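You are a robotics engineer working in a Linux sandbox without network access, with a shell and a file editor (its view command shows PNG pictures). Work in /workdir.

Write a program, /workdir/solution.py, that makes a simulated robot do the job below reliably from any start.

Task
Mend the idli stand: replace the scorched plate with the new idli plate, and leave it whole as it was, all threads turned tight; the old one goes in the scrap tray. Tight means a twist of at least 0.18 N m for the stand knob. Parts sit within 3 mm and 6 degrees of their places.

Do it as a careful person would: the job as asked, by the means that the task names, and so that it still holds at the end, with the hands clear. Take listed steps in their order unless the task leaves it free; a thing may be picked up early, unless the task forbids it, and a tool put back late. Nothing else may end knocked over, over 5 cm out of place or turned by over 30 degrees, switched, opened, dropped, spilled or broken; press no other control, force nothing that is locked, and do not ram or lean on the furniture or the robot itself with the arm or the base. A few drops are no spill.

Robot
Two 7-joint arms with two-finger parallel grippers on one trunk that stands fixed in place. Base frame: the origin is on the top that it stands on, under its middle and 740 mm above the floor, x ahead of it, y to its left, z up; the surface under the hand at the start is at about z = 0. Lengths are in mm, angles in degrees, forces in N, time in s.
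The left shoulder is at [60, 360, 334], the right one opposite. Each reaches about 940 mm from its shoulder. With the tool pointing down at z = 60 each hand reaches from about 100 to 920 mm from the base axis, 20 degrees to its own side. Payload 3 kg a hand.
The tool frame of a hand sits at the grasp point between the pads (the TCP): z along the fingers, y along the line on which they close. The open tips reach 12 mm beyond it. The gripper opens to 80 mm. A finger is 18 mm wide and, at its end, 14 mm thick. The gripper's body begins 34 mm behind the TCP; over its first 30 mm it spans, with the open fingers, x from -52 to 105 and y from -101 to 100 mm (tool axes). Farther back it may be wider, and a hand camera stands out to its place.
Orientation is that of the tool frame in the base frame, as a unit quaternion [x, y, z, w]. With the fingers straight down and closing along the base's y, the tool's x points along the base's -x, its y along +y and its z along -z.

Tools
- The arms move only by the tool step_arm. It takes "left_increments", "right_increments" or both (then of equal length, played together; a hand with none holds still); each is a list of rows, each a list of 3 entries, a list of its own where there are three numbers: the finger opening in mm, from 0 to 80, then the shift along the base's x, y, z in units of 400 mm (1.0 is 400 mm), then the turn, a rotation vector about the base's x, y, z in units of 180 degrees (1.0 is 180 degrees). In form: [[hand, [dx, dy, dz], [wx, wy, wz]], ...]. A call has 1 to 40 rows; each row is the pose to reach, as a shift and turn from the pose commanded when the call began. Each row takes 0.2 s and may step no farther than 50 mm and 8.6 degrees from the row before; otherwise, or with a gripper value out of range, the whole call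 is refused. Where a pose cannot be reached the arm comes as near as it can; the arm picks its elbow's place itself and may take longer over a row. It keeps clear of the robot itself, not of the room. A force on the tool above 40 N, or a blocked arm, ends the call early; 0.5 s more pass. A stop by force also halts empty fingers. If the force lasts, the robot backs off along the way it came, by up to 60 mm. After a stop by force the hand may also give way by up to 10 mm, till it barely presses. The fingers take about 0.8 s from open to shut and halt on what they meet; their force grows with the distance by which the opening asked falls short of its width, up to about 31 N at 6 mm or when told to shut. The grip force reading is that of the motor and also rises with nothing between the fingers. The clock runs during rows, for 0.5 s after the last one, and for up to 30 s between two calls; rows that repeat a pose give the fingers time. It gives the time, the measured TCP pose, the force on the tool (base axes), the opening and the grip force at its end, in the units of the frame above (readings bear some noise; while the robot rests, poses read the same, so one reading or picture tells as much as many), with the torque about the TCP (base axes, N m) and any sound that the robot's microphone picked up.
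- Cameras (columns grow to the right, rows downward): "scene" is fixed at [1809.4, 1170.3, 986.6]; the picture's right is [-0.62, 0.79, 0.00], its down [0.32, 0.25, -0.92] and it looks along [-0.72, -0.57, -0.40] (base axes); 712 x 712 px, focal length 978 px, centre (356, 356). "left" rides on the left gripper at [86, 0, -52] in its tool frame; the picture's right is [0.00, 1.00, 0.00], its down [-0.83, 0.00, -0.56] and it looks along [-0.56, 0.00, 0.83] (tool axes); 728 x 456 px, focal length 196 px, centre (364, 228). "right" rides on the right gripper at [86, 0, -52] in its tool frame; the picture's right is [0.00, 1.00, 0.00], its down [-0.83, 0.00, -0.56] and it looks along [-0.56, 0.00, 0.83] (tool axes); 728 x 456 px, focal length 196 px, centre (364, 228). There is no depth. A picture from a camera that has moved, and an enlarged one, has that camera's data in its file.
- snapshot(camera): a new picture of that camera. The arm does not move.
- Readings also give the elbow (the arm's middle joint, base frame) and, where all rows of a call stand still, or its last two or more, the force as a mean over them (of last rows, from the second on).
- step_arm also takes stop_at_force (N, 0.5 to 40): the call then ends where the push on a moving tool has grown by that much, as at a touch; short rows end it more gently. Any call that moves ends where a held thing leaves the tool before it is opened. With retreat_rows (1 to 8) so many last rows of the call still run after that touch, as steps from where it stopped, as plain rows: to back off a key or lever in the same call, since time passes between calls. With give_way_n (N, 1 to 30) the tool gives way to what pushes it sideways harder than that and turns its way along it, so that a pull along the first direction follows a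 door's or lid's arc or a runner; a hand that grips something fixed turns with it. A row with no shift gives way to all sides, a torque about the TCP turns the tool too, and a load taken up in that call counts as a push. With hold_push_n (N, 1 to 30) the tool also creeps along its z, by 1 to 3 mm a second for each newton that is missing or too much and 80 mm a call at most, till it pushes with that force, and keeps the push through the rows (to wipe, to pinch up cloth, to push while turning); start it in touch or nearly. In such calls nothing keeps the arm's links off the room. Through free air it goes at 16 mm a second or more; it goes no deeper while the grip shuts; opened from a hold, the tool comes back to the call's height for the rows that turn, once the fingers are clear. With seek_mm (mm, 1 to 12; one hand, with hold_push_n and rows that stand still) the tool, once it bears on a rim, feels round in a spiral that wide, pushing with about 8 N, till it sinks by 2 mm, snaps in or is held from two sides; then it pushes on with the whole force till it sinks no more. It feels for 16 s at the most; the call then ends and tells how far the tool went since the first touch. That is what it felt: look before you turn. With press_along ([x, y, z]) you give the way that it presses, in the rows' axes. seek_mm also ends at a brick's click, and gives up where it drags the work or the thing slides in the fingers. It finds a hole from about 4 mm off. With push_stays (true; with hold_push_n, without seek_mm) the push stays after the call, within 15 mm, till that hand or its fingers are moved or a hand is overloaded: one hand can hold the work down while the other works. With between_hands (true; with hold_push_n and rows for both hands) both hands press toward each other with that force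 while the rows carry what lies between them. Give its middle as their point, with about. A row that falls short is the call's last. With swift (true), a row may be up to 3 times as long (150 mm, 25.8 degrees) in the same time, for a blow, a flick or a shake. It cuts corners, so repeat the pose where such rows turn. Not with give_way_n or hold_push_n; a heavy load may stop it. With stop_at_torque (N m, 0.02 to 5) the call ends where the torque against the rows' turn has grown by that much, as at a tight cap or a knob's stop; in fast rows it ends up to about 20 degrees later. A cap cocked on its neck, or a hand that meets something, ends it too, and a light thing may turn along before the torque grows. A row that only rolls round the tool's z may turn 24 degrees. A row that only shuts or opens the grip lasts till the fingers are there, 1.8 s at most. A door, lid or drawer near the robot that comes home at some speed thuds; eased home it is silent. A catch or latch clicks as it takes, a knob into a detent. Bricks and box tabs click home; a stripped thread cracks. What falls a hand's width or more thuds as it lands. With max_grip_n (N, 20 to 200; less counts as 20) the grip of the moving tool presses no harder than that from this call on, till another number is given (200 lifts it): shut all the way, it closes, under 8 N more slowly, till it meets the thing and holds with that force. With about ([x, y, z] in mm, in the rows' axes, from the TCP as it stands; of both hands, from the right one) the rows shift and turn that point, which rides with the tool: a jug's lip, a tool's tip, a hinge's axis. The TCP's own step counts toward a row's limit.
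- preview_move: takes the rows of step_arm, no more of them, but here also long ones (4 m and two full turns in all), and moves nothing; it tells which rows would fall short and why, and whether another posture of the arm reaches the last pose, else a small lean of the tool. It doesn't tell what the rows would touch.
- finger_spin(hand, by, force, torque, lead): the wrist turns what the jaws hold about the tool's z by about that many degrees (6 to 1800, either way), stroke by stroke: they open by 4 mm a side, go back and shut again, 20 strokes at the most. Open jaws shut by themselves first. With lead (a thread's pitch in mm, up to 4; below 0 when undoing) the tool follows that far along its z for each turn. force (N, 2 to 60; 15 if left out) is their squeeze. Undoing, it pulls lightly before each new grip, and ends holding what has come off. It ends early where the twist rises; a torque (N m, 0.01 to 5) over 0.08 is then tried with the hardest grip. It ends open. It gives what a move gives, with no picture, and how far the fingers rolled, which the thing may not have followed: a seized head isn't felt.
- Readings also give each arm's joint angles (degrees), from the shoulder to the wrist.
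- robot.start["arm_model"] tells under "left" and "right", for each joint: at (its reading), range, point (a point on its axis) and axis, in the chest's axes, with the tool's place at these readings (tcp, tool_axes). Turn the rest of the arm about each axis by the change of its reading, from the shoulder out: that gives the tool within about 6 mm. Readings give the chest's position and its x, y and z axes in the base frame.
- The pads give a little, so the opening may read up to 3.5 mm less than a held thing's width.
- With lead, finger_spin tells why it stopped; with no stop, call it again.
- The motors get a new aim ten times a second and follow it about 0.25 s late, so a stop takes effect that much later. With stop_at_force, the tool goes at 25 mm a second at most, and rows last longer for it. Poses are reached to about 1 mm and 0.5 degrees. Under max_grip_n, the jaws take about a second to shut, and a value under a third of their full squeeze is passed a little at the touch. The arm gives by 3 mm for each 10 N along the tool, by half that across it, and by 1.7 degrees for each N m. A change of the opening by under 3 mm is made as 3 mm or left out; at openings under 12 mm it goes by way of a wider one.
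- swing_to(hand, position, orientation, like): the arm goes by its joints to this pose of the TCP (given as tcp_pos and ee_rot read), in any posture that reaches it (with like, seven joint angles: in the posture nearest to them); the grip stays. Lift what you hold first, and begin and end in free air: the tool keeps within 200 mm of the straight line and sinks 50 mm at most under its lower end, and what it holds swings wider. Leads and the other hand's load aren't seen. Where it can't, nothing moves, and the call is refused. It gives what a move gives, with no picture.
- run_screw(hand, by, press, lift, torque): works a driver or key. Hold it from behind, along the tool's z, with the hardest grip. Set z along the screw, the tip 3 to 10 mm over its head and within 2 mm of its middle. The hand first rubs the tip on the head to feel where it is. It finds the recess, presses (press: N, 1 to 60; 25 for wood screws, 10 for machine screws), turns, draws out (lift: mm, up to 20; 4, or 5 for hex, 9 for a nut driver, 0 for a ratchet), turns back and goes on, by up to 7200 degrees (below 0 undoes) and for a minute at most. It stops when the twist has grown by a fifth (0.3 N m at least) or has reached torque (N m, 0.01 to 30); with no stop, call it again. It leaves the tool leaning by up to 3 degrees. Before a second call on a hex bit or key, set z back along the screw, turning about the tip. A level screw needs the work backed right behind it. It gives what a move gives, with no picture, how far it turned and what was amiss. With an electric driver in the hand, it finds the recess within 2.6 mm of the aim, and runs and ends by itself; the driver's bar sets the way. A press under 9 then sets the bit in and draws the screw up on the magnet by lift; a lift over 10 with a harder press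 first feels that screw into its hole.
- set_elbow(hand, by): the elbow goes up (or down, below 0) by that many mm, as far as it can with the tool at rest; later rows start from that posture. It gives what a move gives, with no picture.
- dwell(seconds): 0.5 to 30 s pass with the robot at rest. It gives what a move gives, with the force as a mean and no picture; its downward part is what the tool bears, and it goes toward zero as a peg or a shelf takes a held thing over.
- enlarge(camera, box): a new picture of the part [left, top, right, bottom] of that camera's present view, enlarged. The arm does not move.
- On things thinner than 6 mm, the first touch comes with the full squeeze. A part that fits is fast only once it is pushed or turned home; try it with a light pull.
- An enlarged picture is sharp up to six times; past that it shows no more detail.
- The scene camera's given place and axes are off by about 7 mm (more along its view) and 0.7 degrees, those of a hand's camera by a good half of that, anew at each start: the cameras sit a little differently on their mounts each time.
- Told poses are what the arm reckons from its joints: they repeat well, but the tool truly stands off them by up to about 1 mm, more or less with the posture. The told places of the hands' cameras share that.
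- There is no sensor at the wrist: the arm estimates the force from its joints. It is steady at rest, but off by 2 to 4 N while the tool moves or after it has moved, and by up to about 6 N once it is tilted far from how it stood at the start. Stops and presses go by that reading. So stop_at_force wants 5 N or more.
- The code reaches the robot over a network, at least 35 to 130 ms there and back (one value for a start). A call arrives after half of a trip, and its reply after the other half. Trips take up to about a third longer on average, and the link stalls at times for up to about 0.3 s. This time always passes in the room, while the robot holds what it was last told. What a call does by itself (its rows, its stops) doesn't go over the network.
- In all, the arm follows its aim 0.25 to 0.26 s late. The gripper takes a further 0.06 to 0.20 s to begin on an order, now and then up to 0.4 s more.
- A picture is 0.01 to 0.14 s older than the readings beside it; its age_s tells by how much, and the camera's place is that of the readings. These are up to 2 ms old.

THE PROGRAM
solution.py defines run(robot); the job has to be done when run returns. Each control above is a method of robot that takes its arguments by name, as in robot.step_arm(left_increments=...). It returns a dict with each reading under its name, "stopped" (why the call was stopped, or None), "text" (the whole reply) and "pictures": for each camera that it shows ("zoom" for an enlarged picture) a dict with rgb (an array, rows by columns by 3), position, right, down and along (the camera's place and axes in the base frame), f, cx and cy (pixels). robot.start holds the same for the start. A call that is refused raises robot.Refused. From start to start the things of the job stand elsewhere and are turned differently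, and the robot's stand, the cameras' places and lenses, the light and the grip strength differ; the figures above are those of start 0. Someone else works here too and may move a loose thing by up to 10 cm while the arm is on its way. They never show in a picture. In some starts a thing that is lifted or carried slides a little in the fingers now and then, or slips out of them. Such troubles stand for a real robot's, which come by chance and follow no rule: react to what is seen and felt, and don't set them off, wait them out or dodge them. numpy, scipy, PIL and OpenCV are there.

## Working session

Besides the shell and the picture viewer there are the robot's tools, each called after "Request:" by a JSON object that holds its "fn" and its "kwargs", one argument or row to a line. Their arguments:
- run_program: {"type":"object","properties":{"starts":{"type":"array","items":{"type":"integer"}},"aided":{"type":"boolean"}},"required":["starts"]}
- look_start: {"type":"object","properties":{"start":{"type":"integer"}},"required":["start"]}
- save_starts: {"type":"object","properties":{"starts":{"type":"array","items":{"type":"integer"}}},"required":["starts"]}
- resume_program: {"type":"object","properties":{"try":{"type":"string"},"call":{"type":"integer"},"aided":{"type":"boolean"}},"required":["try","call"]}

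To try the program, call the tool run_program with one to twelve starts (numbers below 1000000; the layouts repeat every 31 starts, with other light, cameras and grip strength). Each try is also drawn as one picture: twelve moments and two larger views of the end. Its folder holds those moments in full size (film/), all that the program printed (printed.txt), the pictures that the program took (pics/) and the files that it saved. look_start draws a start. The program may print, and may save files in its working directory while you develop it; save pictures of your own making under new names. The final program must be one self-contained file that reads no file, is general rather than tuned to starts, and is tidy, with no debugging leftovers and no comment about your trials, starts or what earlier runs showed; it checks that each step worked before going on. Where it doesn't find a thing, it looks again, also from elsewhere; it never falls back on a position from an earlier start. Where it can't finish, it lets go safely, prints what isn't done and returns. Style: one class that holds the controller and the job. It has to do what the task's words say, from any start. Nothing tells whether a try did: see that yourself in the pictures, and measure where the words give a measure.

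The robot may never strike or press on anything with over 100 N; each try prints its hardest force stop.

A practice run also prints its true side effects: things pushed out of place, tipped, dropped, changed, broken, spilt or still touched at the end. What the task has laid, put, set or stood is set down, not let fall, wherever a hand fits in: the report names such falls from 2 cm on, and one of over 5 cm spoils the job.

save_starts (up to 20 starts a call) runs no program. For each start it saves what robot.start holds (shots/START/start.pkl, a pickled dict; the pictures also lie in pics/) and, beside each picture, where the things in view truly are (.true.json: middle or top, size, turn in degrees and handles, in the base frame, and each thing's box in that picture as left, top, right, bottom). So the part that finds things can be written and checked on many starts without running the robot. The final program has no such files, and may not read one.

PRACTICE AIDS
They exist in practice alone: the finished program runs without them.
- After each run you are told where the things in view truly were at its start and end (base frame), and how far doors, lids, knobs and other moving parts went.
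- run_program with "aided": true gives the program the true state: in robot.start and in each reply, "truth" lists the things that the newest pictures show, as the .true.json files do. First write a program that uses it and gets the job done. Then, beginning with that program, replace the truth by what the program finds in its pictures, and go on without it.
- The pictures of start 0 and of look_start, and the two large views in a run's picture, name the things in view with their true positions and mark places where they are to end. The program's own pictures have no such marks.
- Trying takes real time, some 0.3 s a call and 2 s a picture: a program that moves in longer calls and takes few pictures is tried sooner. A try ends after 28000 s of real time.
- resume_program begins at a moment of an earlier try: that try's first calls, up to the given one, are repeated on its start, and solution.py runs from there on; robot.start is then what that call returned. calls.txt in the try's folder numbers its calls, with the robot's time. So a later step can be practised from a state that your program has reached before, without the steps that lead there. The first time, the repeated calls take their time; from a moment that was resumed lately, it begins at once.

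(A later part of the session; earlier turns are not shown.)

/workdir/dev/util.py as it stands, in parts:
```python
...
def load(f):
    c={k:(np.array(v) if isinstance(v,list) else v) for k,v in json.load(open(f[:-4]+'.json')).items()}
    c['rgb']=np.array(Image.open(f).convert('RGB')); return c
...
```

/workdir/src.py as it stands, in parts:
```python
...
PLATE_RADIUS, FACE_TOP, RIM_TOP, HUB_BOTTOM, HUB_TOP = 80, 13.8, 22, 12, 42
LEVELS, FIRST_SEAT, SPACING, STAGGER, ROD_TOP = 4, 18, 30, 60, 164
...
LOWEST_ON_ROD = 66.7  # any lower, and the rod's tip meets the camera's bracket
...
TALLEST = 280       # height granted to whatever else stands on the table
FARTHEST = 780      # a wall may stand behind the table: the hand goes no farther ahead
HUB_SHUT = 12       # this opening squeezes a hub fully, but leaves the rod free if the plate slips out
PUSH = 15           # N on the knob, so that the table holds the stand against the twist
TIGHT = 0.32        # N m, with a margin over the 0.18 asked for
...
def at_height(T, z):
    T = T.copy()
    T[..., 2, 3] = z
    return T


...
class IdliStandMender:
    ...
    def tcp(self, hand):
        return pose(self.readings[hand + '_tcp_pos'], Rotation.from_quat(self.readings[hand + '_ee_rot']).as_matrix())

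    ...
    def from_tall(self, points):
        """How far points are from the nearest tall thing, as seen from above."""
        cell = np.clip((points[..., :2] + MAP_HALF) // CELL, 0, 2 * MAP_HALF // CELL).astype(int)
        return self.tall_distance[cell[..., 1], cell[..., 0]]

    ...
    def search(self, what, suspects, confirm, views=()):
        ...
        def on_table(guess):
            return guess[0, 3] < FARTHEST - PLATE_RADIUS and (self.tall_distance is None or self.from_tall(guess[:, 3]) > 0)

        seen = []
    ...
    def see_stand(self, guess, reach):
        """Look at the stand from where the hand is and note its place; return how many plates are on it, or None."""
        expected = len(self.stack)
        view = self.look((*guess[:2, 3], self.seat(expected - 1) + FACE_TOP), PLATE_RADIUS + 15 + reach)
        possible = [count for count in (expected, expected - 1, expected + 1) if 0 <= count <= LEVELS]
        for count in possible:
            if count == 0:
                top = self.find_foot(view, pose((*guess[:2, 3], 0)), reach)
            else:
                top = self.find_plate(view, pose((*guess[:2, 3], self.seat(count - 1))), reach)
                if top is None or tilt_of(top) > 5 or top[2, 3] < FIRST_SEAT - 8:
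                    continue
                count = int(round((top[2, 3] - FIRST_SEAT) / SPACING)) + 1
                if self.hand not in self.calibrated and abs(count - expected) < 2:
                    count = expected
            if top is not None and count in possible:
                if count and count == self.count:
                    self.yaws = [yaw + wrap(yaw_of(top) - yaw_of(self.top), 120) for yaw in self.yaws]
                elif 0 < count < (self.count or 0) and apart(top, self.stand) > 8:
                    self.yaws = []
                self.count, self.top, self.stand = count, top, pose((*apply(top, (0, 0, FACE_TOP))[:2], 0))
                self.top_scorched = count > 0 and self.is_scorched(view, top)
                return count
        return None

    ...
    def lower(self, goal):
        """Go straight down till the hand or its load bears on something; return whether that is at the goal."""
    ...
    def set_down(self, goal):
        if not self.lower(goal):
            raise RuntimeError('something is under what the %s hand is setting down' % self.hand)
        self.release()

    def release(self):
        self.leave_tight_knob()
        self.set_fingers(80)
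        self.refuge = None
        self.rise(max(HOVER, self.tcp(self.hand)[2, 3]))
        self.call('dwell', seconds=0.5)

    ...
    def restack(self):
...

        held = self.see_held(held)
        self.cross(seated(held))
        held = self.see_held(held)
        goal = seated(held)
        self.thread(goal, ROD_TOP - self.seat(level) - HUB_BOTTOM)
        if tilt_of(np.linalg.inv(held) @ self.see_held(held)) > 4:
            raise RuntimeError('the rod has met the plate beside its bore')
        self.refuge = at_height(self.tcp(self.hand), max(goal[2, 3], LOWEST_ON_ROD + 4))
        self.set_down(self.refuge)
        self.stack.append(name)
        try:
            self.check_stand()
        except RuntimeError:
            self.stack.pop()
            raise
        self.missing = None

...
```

```bash
cd /workdir && ls; ls dev | tr '\n' ' '; echo; cat dev/p63.py; cat dev/mk.sh; cat dev/hook_stand.py; cat dev/tail.py
```

```text
__pycache__
dev
pics
runs
shots
solution.py
src.py
start0
tab.py
tab.txt
tab2.py
dims.py e1.py e2.py e3.py e4.py e5.py e6.py e7.py e8.py e9.py final_v17.py fitp.py h1.py h2.py h3.py h4.py h5.py h6.py h7.py hook_bare.py hook_cramp.py hook_head.py hook_hem.py hook_map.py hook_slip.py hook_stand.py hook_tray.py hook_w2.py hook_w3.py hook_watch.py k1.py k2.py k3.py k4.py k5.py kin.py layouts.pkl lg.sh lib.py map.py mk.sh off.py p10.py p40.py p41.py p42.py p43.py p44.py p45.py p46.py p47.py p48.py p49.py p5.py p50.py p51.py p52.py p53.py p54.py p55.py p56.py p57.py p58.py p59.py p6.py p60.py p61.py p62.py p63.py p7.py p8.py p9.py plan.py r90.py r90b.py r90c.py r90d.py sh.sh src_v1.py src_v10.py src_v11.py src_v12.py src_v13.py src_v14.py src_v15.py src_v16.py src_v17.py src_v2.py src_v3.py src_v4.py src_v5.py src_v6.py src_v7.py src_v8.py src_v9.py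 stag.py sweep.py t1.py t2.py t3.py t_tray.py t_tray2.py t_tray3.py t_tray4.py tail.py trace.py tw.py util.py v.png v97.py vis.py yw.py 
s=open('src.py').read()
def rep(a,b):
    global s
    assert s.count(a)==1,(s.count(a),a); s=s.replace(a,b)
rep('''        goal = seated(self.see_held(held))
        self.thread(goal, ROD_TOP - self.seat(level) - HUB_BOTTOM)
''','''        held = self.see_held(held)
        goal = seated(held)
        self.thread(goal, ROD_TOP - self.seat(level) - HUB_BOTTOM)
        if tilt_of(np.linalg.inv(held) @ self.see_held(held)) > 4:
            raise RuntimeError('the rod has met the plate beside its bore')
''')
rep('''        self.stack.append(name)
        self.missing = None
        self.check_stand()
''','''        self.stack.append(name)
        try:
            self.check_stand()
        except RuntimeError:
            self.stack.pop()
            raise
        self.missing = None
''')
open('src.py','w').write(s)
#!/bin/bash
# usage: mk.sh [extra python text]
cd /workdir; (cat src.py dev/tail.py; echo "$1") > solution.py; python -c "import ast;ast.parse(open('solution.py').read())" && date
def HOOK(d):
    rng=np.random.default_rng(int(abs(d.readings['left_tcp_pos'][0]*7+d.readings['left_tcp_pos'][1]*131)))
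    todo=list(rng.permutation([18,28,40,55,72,100]))[:3]
    d.armed=True; d.in_restack=False
    base=Dev.fetch_from_table
    def fetch(s,name,grip,depth):
        r=base(s,name,grip,depth)
        if s.armed and depth!=GRIP_DEPTH:
            s.armed=False; rr=todo.pop(0)
            for _ in range(80):
                off=polar(rr,rng.uniform(0,360)); p=s.stand[:2,3]+off
                if s.from_robot(p[None])[0]>200 and np.linalg.norm(p-s.shoulder(s.hand))<max(480,np.linalg.norm(s.stand[:2,3]-s.shoulder(s.hand))) and s.from_tall(np.r_[p,0])>130 and s.room(p,STAND)>70: break
            s.log('INJECT',rr,off.round(0)); print('inject',rr)
            s.stand=pose((*p,0))
        return r
    Dev.fetch_from_table=fetch
    troubles,step=0,d.next_step()
    for _ in range(70):
        if troubles>12: print('too many troubles'); break
        if d.attempt(*step):
            if SCORCHED in d.lying and len(d.stack)==1 and not d.armed and todo:
                d.armed=True; step=(d.unstack,)
            elif SCORCHED in d.lying and len(d.stack)==2: print('all trials done'); break
            else: step=d.next_step()
        else: troubles,step=troubles+1,(d.recover,)


# ---- development harness (not part of the final program)
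import time, traceback, pickle, os
def _fmt(x):
    if isinstance(x,np.ndarray) and x.shape==(4,4):
        return '<%.1f %.1f %.1f y%.1f t%.1f>'%(*x[:3,3],yaw_of(x),tilt_of(x))
    if isinstance(x,np.ndarray): return np.array2string(x,precision=1,suppress_small=True,separator=',').replace(' ','') if x.size<9 else 'arr'
    if isinstance(x,(tuple,list)): return '('+','.join(_fmt(v) for v in x[:6])+')'
    if isinstance(x,dict): return 'view' if 'image' in x else '{}'
    if isinstance(x,(float,np.floating)): return '%.2f'%x
    return 'fn' if callable(x) else str(x)
class Dev(IdliStandMender):
    def __init__(s,robot):
        s.logf=open('log.txt','w'); s.depth=0; s.n=0
        class R:
            Refused=robot.Refused; start=robot.start
            def __getattr__(_,name):
                def f(**k):
                    s.n+=1
                    try: r=getattr(robot,name)(**k)
                    except robot.Refused as e: s.log('REFUSED',name,e); raise
                    h=k.get('hand') or ('left' if 'left_increments' in k else 'right')
                    if name=='preview_move' and 'every' not in r['text']: s.log('PREVIEW',r['text'][:260])
                    if r.get('stopped') or name=='finger_spin' or r.get('sound'):
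                        s.log('STOP',name,h,r[h+'_tcp_pos'],'F',r[h+'_wrist_force'],'M',r[h+'_moment'],'w',r[h+'_gripper_width'],str(r['stopped'])[:110],{a:b for a,b in r.items() if a in('fingers rolled','strokes','sound')})
                    extra=[a for a in r if not a.startswith(('left_','right_','chest','time_s','stopped','text','pictures','truth','every','fingers rolled','strokes')) and 'would fall' not in a]
                    extra=[a for a in extra if not ('joints allow' in a or a=='taken' or 'cx and cy' in a)]
                    if extra: s.log('EXTRA',{a:r[a] for a in extra})
                    return r
                return f
        super().__init__(R())
    def log(s,*a): print('%4d %6.1f'%(s.n,s.readings['time_s']),'. '*s.depth+' '.join(map(str,a)),file=s.logf,flush=True)
    def truth(s):
        if 'truth' not in s.robot.start: return
        T=s.robot.snapshot(camera=s.hand)['truth']
        s.log('TRUTH',' | '.join('%s %s y%s t%s'%(t['name'][-10:],t['centre'],t['yaw'],t.get('tilt')) for t in T if 'scrap' not in t['name'] and 'leaf' not in t['name']).replace('.0',''))
    def dump(s):
        pickle.dump({k:v for k,v in s.__dict__.items() if k not in('robot','logf','readings') and not callable(v)},open('state_%03d.pkl'%s.n,'wb'))
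def _wrap(name,enter):
    f=getattr(IdliStandMender,name,None)
    if f is None: return
    def g(s,*a,**k):
        if enter:
            if s.depth==0: s.dump()
            s.log('>',name,*[_fmt(v) for v in a]); s.depth+=1
        t=time.process_time()
        try: r=f(s,*a,**k)
        except Exception as e:
            if enter: s.log('!',name,repr(e),'at',[f.name for f in traceback.extract_tb(e.__traceback__) if f.name!='g'],_fmt(s.tcp(s.hand)),s.readings[s.hand+'_gripper_width'])
            raise
        finally: s.depth-=enter
        if not enter: s.log(name,s.hand[0],*[_fmt(v) for v in a if name in('see_lying','close_on','thread','calibrate')],'->',_fmt(r),*_more(s,name,a))
        elif s.depth==0: s.truth()
        return r
    g.__name__=name; setattr(Dev,name,g)
def _more(s,name,a):
    if name=='calibrate': X=s.camera_error[a[0]]; return [X[:3,3].round(2),rotvec(X[:3,:3]).round(2),_fmt(s.top)]
    if name=='see_stand': return [_fmt(s.top),s.top_scorched,'q%.2f'%s.q]
    if name in('see_lying','see_held'): return ['q%.2f'%s.q]+([_fmt(s.tcp(s.hand)@s.lastheld)] if name=='see_held' else [])
    if name in('close_on','thread','set_down','grip_top','twist'): return [_fmt(s.tcp(s.hand)),s.readings[s.hand+'_gripper_width'],s.readings[s.hand+'_gripper_force']]
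    if name=='set_out': return [np.round(s.readings[s.hand+'_joint angles']).astype(int)]
    return []
_fit=IdliStandMender.fit
def _f(s,*a,**k):
    r=_fit(s,*a,**k); s.q=r[1]; return r
Dev.fit=_f; Dev.q=0
_sh=IdliStandMender.see_held
def _h(s,*a):
    s.lastheld=_sh(s,*a); return s.lastheld
IdliStandMender.see_held=_h
for _n in 'survey put_back loosen align_top take_knob_off put_knob_on tighten unstack restack shift recover flip right_knob inspect search_plate search_stand search_knob'.split(): _wrap(_n,1)
for _n in 'twist see_knob_height grip_top calibrate see_stand see_lying see_held close_on thread set_out search_tray'.split(): _wrap(_n,0)
def run(robot):
    if RESUME:
        st=pickle.load(open(RESUME,'rb')); s0=pickle.load(open(os.path.dirname(RESUME)+'/start.pkl','rb'))
        now=dict(robot.start); robot.start={**s0,**({'truth':[]} if 'truth' in now else {})}
        d=Dev(robot); d.readings.update(now); d.__dict__.update(st); d.depth=0
    else:
        pickle.dump({k:v for k,v in robot.start.items() if k!='truth'},open('start.pkl','wb')); d=Dev(robot)
    try: HOOK(d) if HOOK else d.mend()
    except Exception: d.log(traceback.format_exc()[-700:]); d.log(d.readings['text'].replace('\n',' | ')[-1500:]); print('FAILED')
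RESUME=None; HOOK=None
```

```bash
cd /workdir && ls -d */ | head; ls tries 2>/dev/null | tail -30; grep -r "something is under" --include=printed.txt . | head -40
```

```text
__pycache__/
dev/
pics/
runs/
shots/
start0/
./runs/045_start108/printed.txt:shift: something is under what the left hand is setting down
./runs/077_start2/printed.txt:shift: something is under what the left hand is setting down
./runs/077_start2/printed.txt:shift: something is under what the left hand is setting down
./runs/051_start255/printed.txt:unstack: something is under what the left hand is setting down
./runs/051_start255/printed.txt:unstack: something is under what the left hand is setting down
./runs/051_start255/printed.txt:unstack: something is under what the left hand is setting down
./runs/051_start255/printed.txt:unstack: something is under what the left hand is setting down
./runs/051_start255/printed.txt:unstack: something is under what the left hand is setting down
./runs/051_start255/printed.txt:unstack: something is under what the left hand is setting down
./runs/077_start4/printed.txt:shift: something is under what the right hand is setting down
./runs/078_start12/printed.txt:restack: something is under what the left hand is setting down
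./runs/077_start29/printed.txt:shift: something is under what the left hand is setting down
./runs/078_start0/printed.txt:restack: something is under what the right hand is setting down
./runs/077_start8/printed.txt:unstack: something is under what the left hand is setting down
./runs/077_start18/printed.txt:unstack: something is under what the right hand is setting down
./runs/077_start18/printed.txt:shift: something is under what the left hand is setting down
./runs/075_start355/printed.txt:restack: something is under what the left hand is setting down
./runs/077_start23/printed.txt:unstack: something is under what the left hand is setting down
./runs/076_start10/printed.txt:unstack: something is under what the left hand is setting down
./runs/076_start16/printed.txt:shift: something is under what the right hand is setting down
./runs/076_start12/printed.txt:shift: something is under what the left hand is setting down
./runs/078_start23/printed.txt:restack: something is under what the left hand is setting down
./runs/078_start3/printed.txt:restack: something is under what the left hand is setting down
./runs/078_start3/printed.txt:restack: something is under what the left hand is setting down
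./runs/076_start23/printed.txt:unstack: something is under what the left hand is setting down
./runs/078_start5/printed.txt:restack: something is under what the left hand is setting down
./runs/076_start8/printed.txt:unstack: something is under what the left hand is setting down
./runs/078_start18/printed.txt:restack: something is under what the left hand is setting down
./runs/076_start18/printed.txt:unstack: something is under what the right hand is setting down
./runs/076_start18/printed.txt:shift: something is under what the left hand is setting down
./runs/076_start5/printed.txt:unstack: something is under what the left hand is setting down
./runs/077_start10/printed.txt:unstack: something is under what the left hand is setting down
./runs/077_start16/printed.txt:shift: something is under what the left hand is setting down
./runs/077_start14/printed.txt:shift: something is under what the left hand is setting down
./runs/078_start10/printed.txt:restack: something is under what the right hand is setting down
./runs/077_start27/printed.txt:shift: something is under what the left hand is setting down
./runs/076_start24/printed.txt:unstack: something is under what the left hand is setting down
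./runs/076_start24/printed.txt:shift: something is under what the left hand is setting down
./runs/076_start24/printed.txt:shift: something is under what the left hand is setting down
```

```bash
cd /workdir && cat runs/075_start355/printed.txt; ls runs/075_start355; echo ----; grep -n -B14 -A30 "something is under" runs/078_start18/log.txt | cut -c1-260 | head -120
```

```text
restack: something is under what the left hand is setting down
restack: the plate 3 is not where it was
Done: the stand is mended, its knob tightened with about 0.52 N m.
calls.txt
film
film.png
pics
printed.txt
solution.py
----
188- 713 1096.0 . INJECT 18 [ 0. 18.]
189- 714 1096.0 . see_held l -> <-25.7 -0.3 31.1 y5.8 t137.8> q0.62 <389.6 340.1 179.7 y-7.8 t0.2>
190- 718 1107.1 . see_held l -> <-26.7 -0.2 29.9 y0.4 t137.7> q0.65 <223.2 -189.6 179.4 y-2.5 t0.1>
191- 726 1114.2 . STOP step_arm left [221.7, -189.9, 192.9] F [-0.3, -1.2, -3.1] M [-0.04, -0.03, -0.05] w 20.3 stopped in row 6 (left hand): the force on the tool changed by as much as was asked; the commanded pose now li {}
192- 735 1123.1 . STOP step_arm left [223.3, -189.4, 192.8] F [0.9, -1.5, -3.7] M [0.09, -0.01, -0.07] w 20.3 stopped in row 5 (left hand): the force on the tool changed by as much as was asked; the commanded pose now li {}
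193- 744 1131.7 . STOP step_arm left [221.5, -189.3, 193.0] F [2.5, -0.5, -3.1] M [0.04, 0.19, 0.11] w 20.3 stopped in row 5 (left hand): the force on the tool changed by as much as was asked; the commanded pose now li {}
194- 750 1137.6 . STOP step_arm left [220.6, -189.7, 192.9] F [0.3, -0.7, -4.0] M [0.05, 0.02, 0.01] w 20.3 stopped in row 5 (left hand): the force on the tool changed by as much as was asked; the commanded pose now li {}
195- 759 1146.2 . STOP step_arm left [220.3, -191.0, 192.7] F [2.6, -1.4, -4.2] M [0.03, 0.22, -0.02] w 20.3 stopped in row 5 (left hand): the force on the tool changed by as much as was asked; the commanded pose now li {}
196- 768 1154.7 . STOP step_arm left [221.6, -190.9, 193.2] F [1.2, -1.5, -4.0] M [0.06, 0.08, -0.11] w 20.3 stopped in row 5 (left hand): the force on the tool changed by as much as was asked; the commanded pose now li {}
197- 774 1162.6 . thread l <221.5 -189.7 58.1 y-8.9 t137.7> 134 -> None <223.4 -190.8 183.3 y-8.6 t137.7> 20.3 29.9
198- 775 1162.6 . see_held l -> <-27.0 -0.0 30.1 y0.4 t137.6> q0.64 <223.1 -191.0 142.9 y-9.3 t0.2>
199- 776 1162.6 . STOP step_arm left [223.3, -190.9, 178.8] F [-0.4, -1.5, -4.6] M [0.11, 0.05, 0.03] w 20.3 stopped in row 4 (left hand): the force on the tool changed by as much as was asked; the commanded pose now li {}
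200- 777 1164.2 . STOP step_arm left [223.2, -191.4, 178.6] F [-0.5, -1.8, -4.0] M [0.04, 0.1, 0.09] w 20.3 stopped in row 3 (left hand): the force on the tool changed by as much as was asked; the commanded pose now li {}
201- 778 1165.5 . STOP step_arm left [223.2, -191.2, 178.5] F [-0.3, -1.6, -2.9] M [0.08, 0.03, 0.0] w 20.3 stopped in row 5 (left hand): the force on the tool changed by as much as was asked; the commanded pose now li {}
202: 778 1167.0 . ! restack RuntimeError('something is under what the left hand is setting down') at ['restack', 'set_down'] <223.2 -191.2 178.5 y-8.8 t137.7> 20.3
203- 778 1167.0 > recover
204- 779 1167.0 . STOP step_arm left [223.3, -190.8, 178.5] F [0.5, -0.7, -2.0] M [0.03, 0.06, -0.02] w 20.3 stopped in row 4 (left hand): the force on the tool changed by as much as was asked; the commanded pose now li {}
205- 780 1168.2 . STOP step_arm left [223.3, -190.7, 178.5] F [0.9, -0.6, -2.8] M [0.02, 0.09, 0.0] w 20.3 stopped in row 5 (left hand): the force on the tool changed by as much as was asked; the commanded pose now li {}
206- 789 1182.0 . see_stand l -> None <221.0 -208.0 0.0 y-0.0 t0.0> False q0.17
207- 789 1182.0 . > search_stand
208- 797 1200.9 . . see_stand r -> None <221.0 -208.0 0.0 y-0.0 t0.0> False q0.95
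209- 800 1206.7 . . see_stand r -> None <221.0 -208.0 0.0 y-0.0 t0.0> False q0.25
210- 803 1211.2 . . see_stand r -> None <221.0 -208.0 0.0 y-0.0 t0.0> False q0.19
211- 808 1218.1 . . see_stand r -> None <221.0 -208.0 0.0 y-0.0 t0.0> False q0.96
212- 811 1224.4 . . see_stand r -> None <221.0 -208.0 0.0 y-0.0 t0.0> False q0.22
213- 814 1231.6 . . see_stand r -> None <221.0 -208.0 0.0 y-0.0 t0.0> False q0.96
214- 822 1249.0 . . see_stand l -> None <221.0 -208.0 0.0 y-0.0 t0.0> False q0.16
215- 825 1252.7 . . see_stand l -> None <221.0 -208.0 0.0 y-0.0 t0.0> False q0.25
216- 828 1258.0 . . see_stand l -> None <221.0 -208.0 0.0 y-0.0 t0.0> False q0.08
217- 836 1278.3 . . see_stand r -> None <221.0 -208.0 0.0 y-0.0 t0.0> False q0.17
218- 839 1281.7 . . see_stand r -> None <221.0 -208.0 0.0 y-0.0 t0.0> False q0.13
219- 842 1284.9 . . see_stand r -> None <221.0 -208.0 0.0 y-0.0 t0.0> False q0.08
220- 850 1307.9 . . see_stand l -> None <221.0 -208.0 0.0 y-0.0 t0.0> False q0.10
221- 858 1329.0 . . see_stand r -> None <221.0 -208.0 0.0 y-0.0 t0.0> False q0.11
222- 866 1347.3 . . see_stand l -> None <221.0 -208.0 0.0 y-0.0 t0.0> False q0.26
223- 869 1354.3 . . see_stand l -> None <221.0 -208.0 0.0 y-0.0 t0.0> False q0.87
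224- 875 1371.3 . . REFUSED swing_to it found no way there; nothing moved
225- 877 1374.2 . . REFUSED swing_to it found no way there; nothing moved
226- 878 1374.2 . . STOP swing_to right [-201.0, -66.3, 483.2] F [-0.5, -1.7, -0.1] M [0.08, -0.08, 0.12] w 80.1 stopped (right hand): the force on the tool passed its limit at 40 N (the readings are from after the stop); t {}
227- 878 1374.2 . . EXTRA {'the right forearm leant on something, up to 21 N': '', 'stops so far': '1, the hardest at 40 N'}
228- 878 1377.4 . . ! search_stand RuntimeError('the right hand stopped (right hand): the force on the tool passed its limit at 40 N (the readings are from after the stop); the commanded pose is now the measured one') at ['search_stand', 'search', 'confirm', '
229- 878 1377.4 . ! recover RuntimeError('the right hand stopped (right hand): the force on the tool passed its limit at 40 N (the readings are from after the stop); the commanded pose is now the measured one') at ['recover', 'search_stand', 'search', 'confirm
230- 878 1377.4 > recover
231- 879 1377.4 . EXTRA {'the right forearm leant on something, up to 8 N': '', 'stops so far': '1, the hardest at 40 N'}
232- 881 1378.1 . EXTRA {'the right forearm leant on something, up to 6 N': '', 'stops so far': '1, the hardest at 40 N'}
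```

```bash
cd /workdir && python - <<'E'
import json,glob
import numpy as np
rows={}
for d in glob.glob('shots/*'):
    n=int(d.split('/')[-1])
    for f in glob.glob(d+'/**/*scene*.true.json',recursive=True):
        t=json.load(open(f))
        t=t if isinstance(t,list) else t.get('things',t)
        rows[n%31]=t
print(len(rows))
k=list(rows)[0]; print(rows[k])
E
```

```text
31
[{'name': 'idli stand foot', 'centre': [369.0, 232.0, 82.0], 'size': [122.0, 122.0, 164.0], 'yaw': -36.0, 'tilt': 0, 'foot_top_z': [0.0, 164.0], 'box': [349, 551, 492, 607]}, {'name': 'idli plate', 'centre': [245.0, 368.0, 21.0], 'size': [157.0, 157.0, 42.0], 'yaw': -78.0, 'tilt': 0, 'foot_top_z': [0.0, 42.0], 'handles': [[245.0, 368.0, 32.0]], 'box': [404, 600, 645, 712]}, {'name': 'idli plate', 'centre': [369.0, 232.0, 69.0], 'size': [157.0, 157.0, 42.0], 'yaw': 24.0, 'tilt': 0, 'foot_top_z': [48.0, 90.0], 'handles': [[369.0, 232.0, 80.0]], 'box': [326, 481, 517, 543]}, {'name': 'idli plate', 'centre': [368.0, 232.0, 99.0], 'size': [157.0, 157.0, 42.0], 'yaw': -36.0, 'tilt': 0, 'foot_top_z': [78.0, 120.0], 'handles': [[368.0, 232.0, 110.0]], 'box': [326, 452, 518, 513]}, {'name': 'idli plate', 'centre': [369.0, 232.0, 129.0], 'size': [157.0, 157.0, 42.0], 'yaw': 24.0, 'tilt': 0, 'foot_top_z': [108.0, 150.0], 'handles': [[369.0, 232.0, 140.0]], 'box': [325, 405, 519, 469]}, {'name': 'stand knob', 'centre': [369.0, 232.0, 163.0], 'size': [30.0, 29.0, 26.0], 'yaw': -36.0, 'tilt': 0, 'foot_top_z': [150.0, 176.0], 'box': [404, 372, 441, 409]}, {'name': 'scorched plate', 'centre': [369.0, 232.0, 39.0], 'size': [157.0, 157.0, 42.0], 'yaw': -36.0, 'tilt': 0, 'foot_top_z': [18.0, 60.0], 'handles': [[369.0, 232.0, 50.0]], 'box': [327, 520, 516, 585]}, {'name': 'scrap', 'top': [270.0, -13.0, 4.0], 'size':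 [204.0, 204.0], 'yaw': -89.0}, {'name': 'idli stand leaflet', 'centre': [660.0, 242.0, 133.0], 'size': [420.0, 193.0, 265.0], 'yaw': -85.0, 'tilt': 0, 'foot_top_z': [0.0, 265.0], 'box': [0, 238, 307, 644]}, {'name': 'scrap tray', 'centre': [270.0, -13.0, 14.0], 'size': [210.0, 210.0, 28.0], 'yaw': -89.0, 'tilt': 0, 'foot_top_z': [0.0, 28.0], 'box': [487, 442, 704, 549]}]
```

```bash
cd /workdir && python - <<'E'
import json,glob
import numpy as np
rows={}
for d in glob.glob('shots/*'):
    n=int(d.split('/')[-1])
    for f in glob.glob(d+'/**/*scene*.true.json',recursive=True):
        t=json.load(open(f))
        rows[n%31]=t
for k in sorted(rows):
    t=rows[k]
    g=lambda n:[x['centre'][:2] for x in t if x['name']==n and (n!='idli plate' or x['centre'][2]<30)]
    print(k,'stand',g('idli stand foot'),'new',g('idli plate'),'tray',g('scrap tray'),'leaf',g('idli stand leaflet'))
E
grep -n "355" runs/075_start355/calls.txt | head -2; python - <<'E'
import re
L=open('/workdir/runs/075_start355/calls.txt').read().splitlines()
print(len(L))
for i,l in enumerate(L):
    if 'stop' in l.lower() and 'stop_at' not in l: print(l[:200])
E
```

```text
215:215 355.4 s dwell
216:216 355.5 s enlarge
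812Traceback (most recent call last):
  File "<stdin>", line 12, in <module>
  File "<stdin>", line 11, in <lambda>
TypeError: string indices must be integers, not 'str'
```

```bash
cd /workdir && python - <<'E'
import json,glob
import numpy as np
rows={}
for d in glob.glob('shots/*'):
    n=int(d.split('/')[-1])
    for f in glob.glob(d+'/**/*scene*.true.json',recursive=True):
        t=json.load(open(f))
        if not isinstance(t,list): t=[v for v in t.values() if isinstance(v,list)][0]
        rows[n%31]=t
for k in sorted(rows):
    t=rows[k]
    g=lambda n:[x['centre'][:2] for x in t if x['name']==n and (n!='idli plate' or x['centre'][2]<30)]
    print(k,'stand',g('idli stand foot'),'new',g('idli plate'),'tray',g('scrap tray'),'leaf',g('idli stand leaflet'))
E
sed -n 440,640p runs/075_start355/calls.txt | cut -c1-150 | awk '{printf "%s | ", $0} END {print ""}' | cut -c1-7000
```

```text
0 stand [[372.0, -166.0]] new [[221.0, -155.0]] tray [] leaf []
1 stand [[258.0, 187.0]] new [[358.0, 203.0]] tray [] leaf [[651.0, 0.0]]
2 stand [[322.0, -223.0]] new [[260.0, -318.0]] tray [] leaf []
3 stand [[369.0, 232.0]] new [[245.0, 368.0]] tray [[270.0, -13.0]] leaf [[660.0, 242.0]]
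4 stand [] new [[252.0, -2.0]] tray [[311.0, -436.0]] leaf [[648.0, -247.0]]
5 stand [[236.0, 135.0]] new [[337.0, 285.0]] tray [[273.0, -131.0]] leaf [[649.0, 159.0]]
6 stand [[157.0, 178.0]] new [[265.0, 414.0]] tray [] leaf [[605.0, 23.0]]
7 stand [[214.0, 120.0]] new [[257.0, 241.0]] tray [] leaf [[619.0, -65.0]]
8 stand [[359.0, 177.0]] new [[242.0, 323.0]] tray [[298.0, -146.0]] leaf [[653.0, 181.0]]
9 stand [[163.0, 147.0]] new [[358.0, 357.0]] tray [[260.0, -141.0]] leaf [[603.0, 44.0]]
10 stand [[270.0, 24.0]] new [[414.0, 283.0]] tray [] leaf [[655.0, -40.0]]
11 stand [[323.0, 164.0]] new [[389.0, 333.0]] tray [] leaf [[636.0, 253.0]]
12 stand [[394.0, 87.0]] new [[359.0, 315.0]] tray [[386.0, -179.0]] leaf [[648.0, 62.0]]
13 stand [[321.0, 104.0]] new [[345.0, 268.0]] tray [[301.0, -154.0]] leaf [[659.0, 3.0]]
14 stand [[327.0, 170.0]] new [[243.0, 323.0]] tray [[330.0, -95.0]] leaf [[608.0, -22.0]]
15 stand [[333.0, 160.0]] new [[412.0, 223.0]] tray [] leaf [[628.0, -108.0]]
16 stand [[329.0, 85.0]] new [[230.0, 220.0]] tray [[353.0, -223.0]] leaf [[575.0, 177.0]]
17 stand [[387.0, 274.0]] new [[382.0, 403.0]] tray [] leaf [[641.0, 249.0]]
18 stand [[226.0, -209.0]] new [[272.0, -361.0]] tray [[299.0, 118.0]] leaf []
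19 stand [[177.0, 146.0]] new [[256.0, 401.0]] tray [] leaf [[593.0, 264.0]]
20 stand [[320.0, 144.0]] new [[226.0, 248.0]] tray [] leaf [[629.0, 197.0]]
21 stand [[358.0, 295.0]] new [[294.0, 444.0]] tray [[304.0, 5.0]] leaf [[622.0, 175.0]]
22 stand [[391.0, 388.0]] new [[260.0, 457.0]] tray [[344.0, -3.0]] leaf [[656.0, 236.0]]
23 stand [[363.0, 197.0]] new [[292.0, 335.0]] tray [[377.0, -65.0]] leaf [[666.0, 215.0]]
24 stand [[361.0, 207.0]] new [[301.0, 394.0]] tray [[208.0, -83.0]] leaf [[617.0, 180.0]]
25 stand [[337.0, 159.0]] new [[262.0, 356.0]] tray [] leaf [[632.0, 76.0]]
26 stand [[158.0, 164.0]] new [[337.0, 288.0]] tray [] leaf [[591.0, 86.0]]
27 stand [[225.0, 187.0]] new [[315.0, 406.0]] tray [[268.0, -116.0]] leaf [[632.0, 131.0]]
28 stand [[312.0, 192.0]] new [[268.0, 308.0]] tray [] leaf [[540.0, 167.0]]
29 stand [[249.0, 239.0]] new [[226.0, 408.0]] tray [] leaf [[607.0, 179.0]]
30 stand [[64.0, 171.0]] new [[220.0, 276.0]] tray [] leaf [[599.0, 10.0]]
440 720.8 s preview_move | 441 723.0 s step_arm | 442 725.5 s swing_to | 443 726.6 s dwell | 444 726.7 s enlarge | 445 728.9 s swing_to | 446 729.0 s preview_move | 447 730.8 s step_arm | 448 732.0 s dwell | 449 732.1 s enlarge | 450 734.8 s step_arm | 451 735.9 s dwell | 452 736.0 s enlarge | 453 737.9 s step_arm | 454 739.0 s dwell | 455 739.2 s enlarge | 456 740.6 s step_arm | 457 740.8 s preview_move | 458 742.5 s step_arm | 459 743.6 s dwell | 460 744.0 s preview_move | 461 746.2 s step_arm | 462 748.4 s swing_to | 463 749.5 s dwell | 464 749.6 s enlarge | 465 751.1 s swing_to | 466 751.2 s snapshot | 467 754.6 s swing_to | 468 755.7 s dwell | 469 755.8 s enlarge | 470 760.9 s swing_to | 471 764.5 s step_arm | 472 768.1 s step_arm | 473 772.7 s swing_to | 474 772.8 s preview_move | 475 774.6 s step_arm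 | 476 775.7 s dwell | 477 775.8 s enlarge | 478 781.3 s step_arm | 479 782.5 s dwell | 480 782.5 s enlarge | 481 784.3 s step_arm | 482 785.4 s dwell | 483 785.5 s enlarge | 484 786.8 s dwell | 485 787.8 s step_arm | 486 788.9 s dwell | 487 789.7 s step_arm | 488 790.8 s dwell | 489 791.6 s step_arm | 490 793.4 s step_arm | 491 795.1 s step_arm | 492 796.7 s step_arm | 493 799.1 s step_arm | 494 800.2 s dwell | 495 800.3 s enlarge | 496 805.9 s step_arm | 497 807.0 s dwell | 498 807.1 s enlarge | 499 808.8 s step_arm | 500 809.9 s dwell | 501 810.7 s step_arm | 502 811.8 s dwell | 503 812.6 s step_arm | 504 813.8 s dwell | 505 814.6 s step_arm | 506 816.6 s step_arm | 507 819.4 s step_arm | 508 821.4 s step_arm | 509 822.8 s step_arm | 510 822.9 s preview_move | 511 824.5 s step_arm | 512 825.6 s dwell | 513 825.7 s enlarge | 514 826.1 s preview_move | 515 828.3 s step_arm | 516 832.5 s swing_to | 517 836.1 s step_arm | 518 839.7 s step_arm | 519 842.5 s swing_to | 520 842.6 s preview_move | 521 844.4 s step_arm | 522 845.6 s dwell | 523 845.7 s enlarge | 524 851.3 s step_arm | 525 852.4 s dwell | 526 852.5 s enlarge | 527 854.3 s step_arm | 528 855.4 s dwell | 529 855.5 s enlarge | 530 856.7 s dwell | 531 857.7 s step_arm | 532 858.8 s dwell | 533 859.6 s step_arm | 534 860.8 s dwell | 535 861.6 s step_arm | 536 863.4 s step_arm | 537 865.0 s step_arm | 538 866.6 s step_arm | 539 869.0 s step_arm | 540 870.2 s dwell | 541 870.3 s enlarge | 542 875.8 s step_arm | 543 877.0 s dwell | 544 877.1 s enlarge | 545 878.8 s step_arm | 546 879.9 s dwell | 547 880.7 s step_arm | 548 881.8 s dwell | 549 882.6 s step_arm | 550 883.8 s dwell | 551 884.6 s step_arm | 552 886.6 s step_arm | 553 888.2 s step_arm | 554 890.1 s step_arm | 555 891.5 s step_arm | 556 891.6 s preview_move |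 557 893.1 s step_arm | 558 894.2 s dwell | 559 894.3 s enlarge | 560 894.8 s preview_move | 561 897.0 s step_arm | 562 901.1 s swing_to | 563 901.2 s preview_move | 564 903.0 s step_arm | 565 904.1 s dwell | 566 904.2 s enlarge | 567 908.6 s step_arm | 568 909.8 s dwell | 569 909.9 s enlarge | 570 911.6 s step_arm | 571 912.7 s dwell | 572 912.8 s enlarge | 573 914.3 s step_arm | 574 915.4 s dwell | 575 916.6 s step_arm | 576 917.7 s dwell | 577 918.5 s step_arm | 578 919.6 s dwell | 579 920.5 s step_arm | 580 921.5 s step_arm | 581 923.4 s step_arm | 582 925.0 s step_arm | 583 928.8 s step_arm | 584 933.2 s step_arm | 585 934.3 s dwell | 586 935.8 s step_arm | 587 936.9 s dwell | 588 937.0 s enlarge | 589 937.2 s enlarge | 590 938.7 s step_arm | 591 939.8 s dwell | 592 940.6 s step_arm | 593 941.7 s dwell | 594 942.5 s step_arm | 595 943.6 s dwell | 596 944.4 s step_arm | 597 946.1 s step_arm | 598 948.3 s step_arm | 599 950.5 s step_arm | 600 951.5 s step_arm | 601 952.4 s step_arm | 602 953.5 s dwell | 603 954.2 s step_arm | 604 955.4 s dwell | 605 956.2 s step_arm | 606 957.3 s dwell | 607 958.1 s step_arm | 608 959.6 s step_arm | 609 961.8 s step_arm | 610 964.2 s step_arm | 611 965.2 s step_arm | 612 966.0 s step_arm | 613 967.2 s dwell | 614 968.0 s step_arm | 615 969.1 s dwell | 616 970.0 s step_arm | 617 971.1 s dwell | 618 971.9 s step_arm | 619 974.2 s step_arm | 620 974.4 s enlarge | 621 976.0 s step_arm | 622 976.1 s preview_move | 623 977.5 s step_arm | 624 978.6 s dwell | 625 978.8 s preview_move | 626 981.1 s step_arm | 627 984.5 s swing_to | 628 988.1 s step_arm | 629 991.7 s step_arm | 630 995.8 s swing_to | 631 995.9 s preview_move | 632 997.7 s step_arm | 633 998.8 s dwell | 634 999.0 s enlarge | 635 1000.3 s step_arm | 636 1001.4 s dwell | 637 1002.3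 s step_arm | 638 1003.4 s dwell | 639 1005.4 s step_arm | 640 1006.2 s step_arm | 
```

```bash
cd /workdir && sed -n 395,442p runs/075_start355/calls.txt | cut -c1-150 | awk '{printf "%s | ", $0} END {print ""}'; ls runs/075_start355/pics | tr '\n' ' ' | cut -c1-3000
```

```text
395 655.9 s enlarge | 396 656.3 s preview_move | 397 658.6 s step_arm | 398 661.9 s swing_to | 399 662.0 s preview_move | 400 664.0 s step_arm | 401 665.1 s dwell | 402 665.2 s enlarge | 403 670.4 s step_arm | 404 671.5 s dwell | 405 671.6 s enlarge | 406 673.5 s step_arm | 407 674.5 s dwell | 408 674.7 s enlarge | 409 675.9 s dwell | 410 676.9 s step_arm | 411 678.0 s dwell | 412 678.8 s step_arm | 413 679.9 s dwell | 414 680.7 s step_arm | 415 682.6 s step_arm | 416 684.0 s step_arm | 417 685.6 s step_arm | 418 688.0 s step_arm | 419 689.1 s dwell | 420 689.2 s enlarge | 421 697.1 s step_arm | 422 698.2 s dwell | 423 698.4 s enlarge | 424 700.9 s step_arm | 425 702.1 s dwell | 426 702.9 s step_arm | 427 704.0 s dwell | 428 704.8 s step_arm | 429 705.9 s dwell | 430 706.7 s step_arm | 431 708.7 s step_arm | 432 713.0 s step_arm | 433 714.0 s step_arm | 434 714.9 s step_arm | 435 716.0 s step_arm | 436 717.5 s step_arm | 437 717.6 s preview_move | 438 719.4 s step_arm | 439 720.5 s dwell | 440 720.8 s preview_move | 441 723.0 s step_arm | 442 725.5 s swing_to | 
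000_left.json 000_left.png 000_right.json 000_right.png 000_scene.json 000_scene.png 009_left.json 009_left.png 016_right.json 016_right.png 023_left.json 023_left.png 030_right.json 030_right.png 034_zoom.json 034_zoom.png 038_zoom.json 038_zoom.png 043_zoom.json 043_zoom.png 050_zoom.json 050_zoom.png 057_zoom.json 057_zoom.png 067_zoom.json 067_zoom.png 072_zoom.json 072_zoom.png 079_zoom.json 079_zoom.png 086_zoom.json 086_zoom.png 092_zoom.json 092_zoom.png 102_zoom.json 102_zoom.png 118_zoom.json 118_zoom.png 120_zoom.json 120_zoom.png 122_zoom.json 122_zoom.png 133_zoom.json 133_zoom.png 139_zoom.json 139_zoom.png 146_zoom.json 146_zoom.png 153_zoom.json 153_zoom.png 160_zoom.json 160_zoom.png 167_zoom.json 167_zoom.png 173_zoom.json 173_zoom.png 180_zoom.json 180_zoom.png 187_zoom.json 187_zoom.png 193_zoom.json 193_zoom.png 200_zoom.json 200_zoom.png 206_zoom.json 206_zoom.png 213_zoom.json 213_zoom.png 220_zoom.json 220_zoom.png 235_zoom.json 235_zoom.png 238_zoom.json 238_zoom.png 251_zoom.json 251_zoom.png 262_zoom.json 262_zoom.png 269_zoom.json 269_zoom.png 273_zoom.json 273_zoom.png 283_zoom.json 283_zoom.png 287_zoom.json 287_zoom.png 294_zoom.json 294_zoom.png 302_zoom.json 302_zoom.png 305_zoom.json 305_zoom.png 319_zoom.json 319_zoom.png 322_zoom.json 322_zoom.png 329_zoom.json 329_zoom.png 337_zoom.json 337_zoom.png 340_zoom.json 340_zoom.png 354_zoom.json 354_zoom.png 357_zoom.json 357_zoom.png 364_zoom.json 364_zoom.png 372_left.json 372_left.png 375_zoom.json 375_zoom.png 389_zoom.json 389_zoom.png 392_zoom.json 392_zoom.png 399_zoom.json 399_zoom.png 406_zoom.json 406_zoom.png 410_zoom.json 410_zoom.png 413_zoom.json 413_zoom.png 422_zoom.json 422_zoom.png 425_zoom.json 425_zoom.png 441_zoom.json 441_zoom.png 448_zoom.json 448_zoom.png 451_zoom.json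 451_zoom.png 454_zoom.json 454_zoom.png 467_zoom.json 467_zoom.png 470_zoom.json 470_zoom.png 492_zoom.json 492_zoom.png 497_zoom.json 497_zoom.png 500_zoom.json 500_zoom.png 503_zoom.json 503_zoom.png 512_zoom.json 512_zoom.png 514_left.json 514_left.png 517_zoom.json 517_zoom.png 526_zoom.json 526_zoom.png 529_zoom.json 529_zoom.png 532_zoom.json 532_zoom.png 544_zoom.json 544_zoom.png 548_zoom.json 548_zoom.png 563_zoom.json 563_zoom.png 573_zoom.json 573_zoom.png 577_zoom.json 577_zoom.png 580_zoom.json 580_zoom.png 592_zoom.json 592_zoom.png 595_zoom.json 595_zoom.png 610_zoom.json 610_zoom.png 618_zoom.json 618_zoom.png 621_zoom.json 621_zoom.png 624_zoom.json 624_zoom.png 640_zoom.json 640_zoom.png 641_zoom.json 641_zoom.png 673_zoom.json 673_zoom.png 688_zoom.json 688_zoom.png 699_zoom.json 699_zoom.png 705_zoom.json 705_zoom.png 711_zoom.json 711_zoom.png 717_zoom.json 717_zoom.png 724_zoom.json 724_zoom.png 730_zoom.json 730_zoom.png 736_zoom.json 736_zoom.png 742_zoom.json 742_zoom.png 748_zoom.json 748_zoom.png 754_zoom.json 754_zoom.png 761_zoom.json 761_zoom.png 767_zoom.json 767_zoom.png 773_zoom.json 773_zoom.png 779_zoom.json 779_zoom.png 788_zoom.json 788_zoom
```

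```bash
cd /workdir && cat > solution.py <<'E'
import numpy as np
def run(robot):
    s=robot.start
    print(s['text'][:900])
    r=robot.snapshot(camera='left')
    robot.snapshot(camera='scene')
    print([(t['name'],t.get('centre'),t.get('tilt')) for t in r.get('truth',[])])
E
```

```text
(no output)
```

Request:
{"fn": "resume_program", "kwargs": {
  "try": "075_start355",
  "call": 434,
  "aided": true
}}

```text
start 355: the program ran to its end; ended at 715 s after 2 calls; force stops 0; side effects: is plate1 is still touched; picture: runs/079_start355/film.png
truly, at the start (base frame, mm): idli stand foot middle [327.0, 170.0, 82.0], turned -68.0 degrees; idli plate middle [243.0, 323.0, 21.0], turned -89.0 degrees; idli plate middle [327.0, 170.0, 69.0], turned -8.0 degrees; idli plate middle [327.0, 170.0, 99.0], turned -68.0 degrees; idli plate middle [327.0, 170.0, 129.0], turned -8.0 degrees; stand knob middle [327.0, 170.0, 163.0], turned -68.0 degrees; scorched plate middle [327.0, 170.0, 39.0], turned -68.0 degrees; scrap top [330.0, -95.0, 4.0], turned -95.0 degrees; idli stand leaflet middle [608.0, -22.0, 133.0], turned -75.0 degrees; scrap tray middle [330.0, -95.0, 14.0], turned -95.0 degrees
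truly, at the end (base frame, mm): idli stand foot middle [329.0, 170.0, 82.0], turned -64.0 degrees; idli plate middle [329.0, 170.0, 39.0], turned -64.0 degrees; idli plate middle [329.0, 169.0, 69.0], turned -3.0 degrees; idli plate middle [120.0, 160.0, 21.0], turned -63.0 degrees; idli plate middle [331.0, 480.0, 21.0], turned 120.0 degrees; stand knob middle [430.0, 359.0, 13.0], turned 18.0 degrees; scorched plate middle [331.0, -95.0, 25.0], turned -60.0 degrees; scrap tray middle [330.0, -95.0, 14.0], turned -95.0 degrees; idli stand leaflet middle [608.0, -22.0, 133.0], turned -75.0 degrees
time_s: 714.9
left_tcp_pos: [327.7, 167.2, 101.3]
left_ee_rot: [0.811, 0.462, 0.314, -0.176]
left_wrist_force: [-1.5, 0.8, 0.4]
left_moment: [-0.21, 0.05, -0.09]
left_gripper_width: 20.9
left_gripper_force: 39.0
left_joint angles: [15.7, 5.3, 34.8, 155.8, -56.3, 53.9, -21.6]
left_elbow: [139.9, 288.2, 642.0]
right_tcp_pos: [100.6, -1019.6, 419.9]
right_ee_rot: [0.681, 0.732, -0.002, 0.001]
right_wrist_force: [-0.1, 1.6, 0.5]
right_moment: [-0.36, -0.07, 0.14]
right_gripper_width: 80.0
right_gripper_force: 0.0
right_joint angles: [-71.0, 19.6, -19.1, 80.4, 6.3, 80.8, -4.2]
right_elbow: [93.0, -539.0, 605.0]
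left joints allow a turn about the tool's z of: [180.0, -140.0]
chest position: [0.1, -0.0, 334.1]
chest axes: [[1.0, 0.0, 0.0], [0.0, 1.0, 0.0], [0.0, 0.0, 1.0]]
[('idli stand foot', [329.0, 170.0, 82.0], 0), ('idli plate', [329.0, 170.0, 39.0], 0), ('idli plate', [329.0, 169.0, 69.0], 0), ('idli plate', [120.0, 160.0, 21.0], 0), ('idli plate', [331.0, 480.0, 21.0], 0), ('stand knob', [430.0, 359.0, 13.0], 0), ('scorched plate', [331.0, -95.0, 25.0], 0), ('scrap', None, None), ('scrap tray', [330.0, -95.0, 14.0], 0), ('idli stand leaflet', [608.0, -22.0, 133.0], 0)]
```

```bash
cd /workdir && cp src.py dev/src_v18.py && cat > dev/p64.py <<'E'
s=open('src.py').read()
def rep(a,b):
    global s
    assert s.count(a)==1,(s.count(a),a); s=s.replace(a,b)
rep('''            return guess[0, 3] < FARTHEST - PLATE_RADIUS and (self.tall_distance is None or self.from_tall(guess[:, 3]) > 0)
''','''            clear = self.tall_distance is None or self.from_tall(guess[:, 3]) > 0
            return clear and NEAREST < guess[0, 3] < FARTHEST - PLATE_RADIUS
''')
rep('''FARTHEST = 780      # a wall may stand behind the table: the hand goes no farther ahead
''','''FARTHEST = 780      # a wall may stand behind the table: the hand goes no farther ahead
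NEAREST = -50       # nor does it go after what seems to lie behind the robot
''')
rep("top[2, 3] < FIRST_SEAT - 8:","top[2, 3] < FIRST_SEAT - 5:")
rep('''        self.refuge = at_height(self.tcp(self.hand), max(goal[2, 3], LOWEST_ON_ROD + 4))
        self.set_down(self.refuge)
        self.stack.append(name)
''','''        goal = at_height(self.tcp(self.hand), max(goal[2, 3], LOWEST_ON_ROD + 4))
        self.lower(goal)
        if self.tcp(self.hand)[2, 3] > goal[2, 3] + 22:
            raise RuntimeError('the plate does not slide down the rod')
        self.release()
        self.stack.append(name)
''')
open('src.py','w').write(s)
E
python dev/p64.py && awk 'length>128' src.py | wc -l && dev/mk.sh "$(cat dev/hook_stand.py)"
```

```text
0
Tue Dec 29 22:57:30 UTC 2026
```

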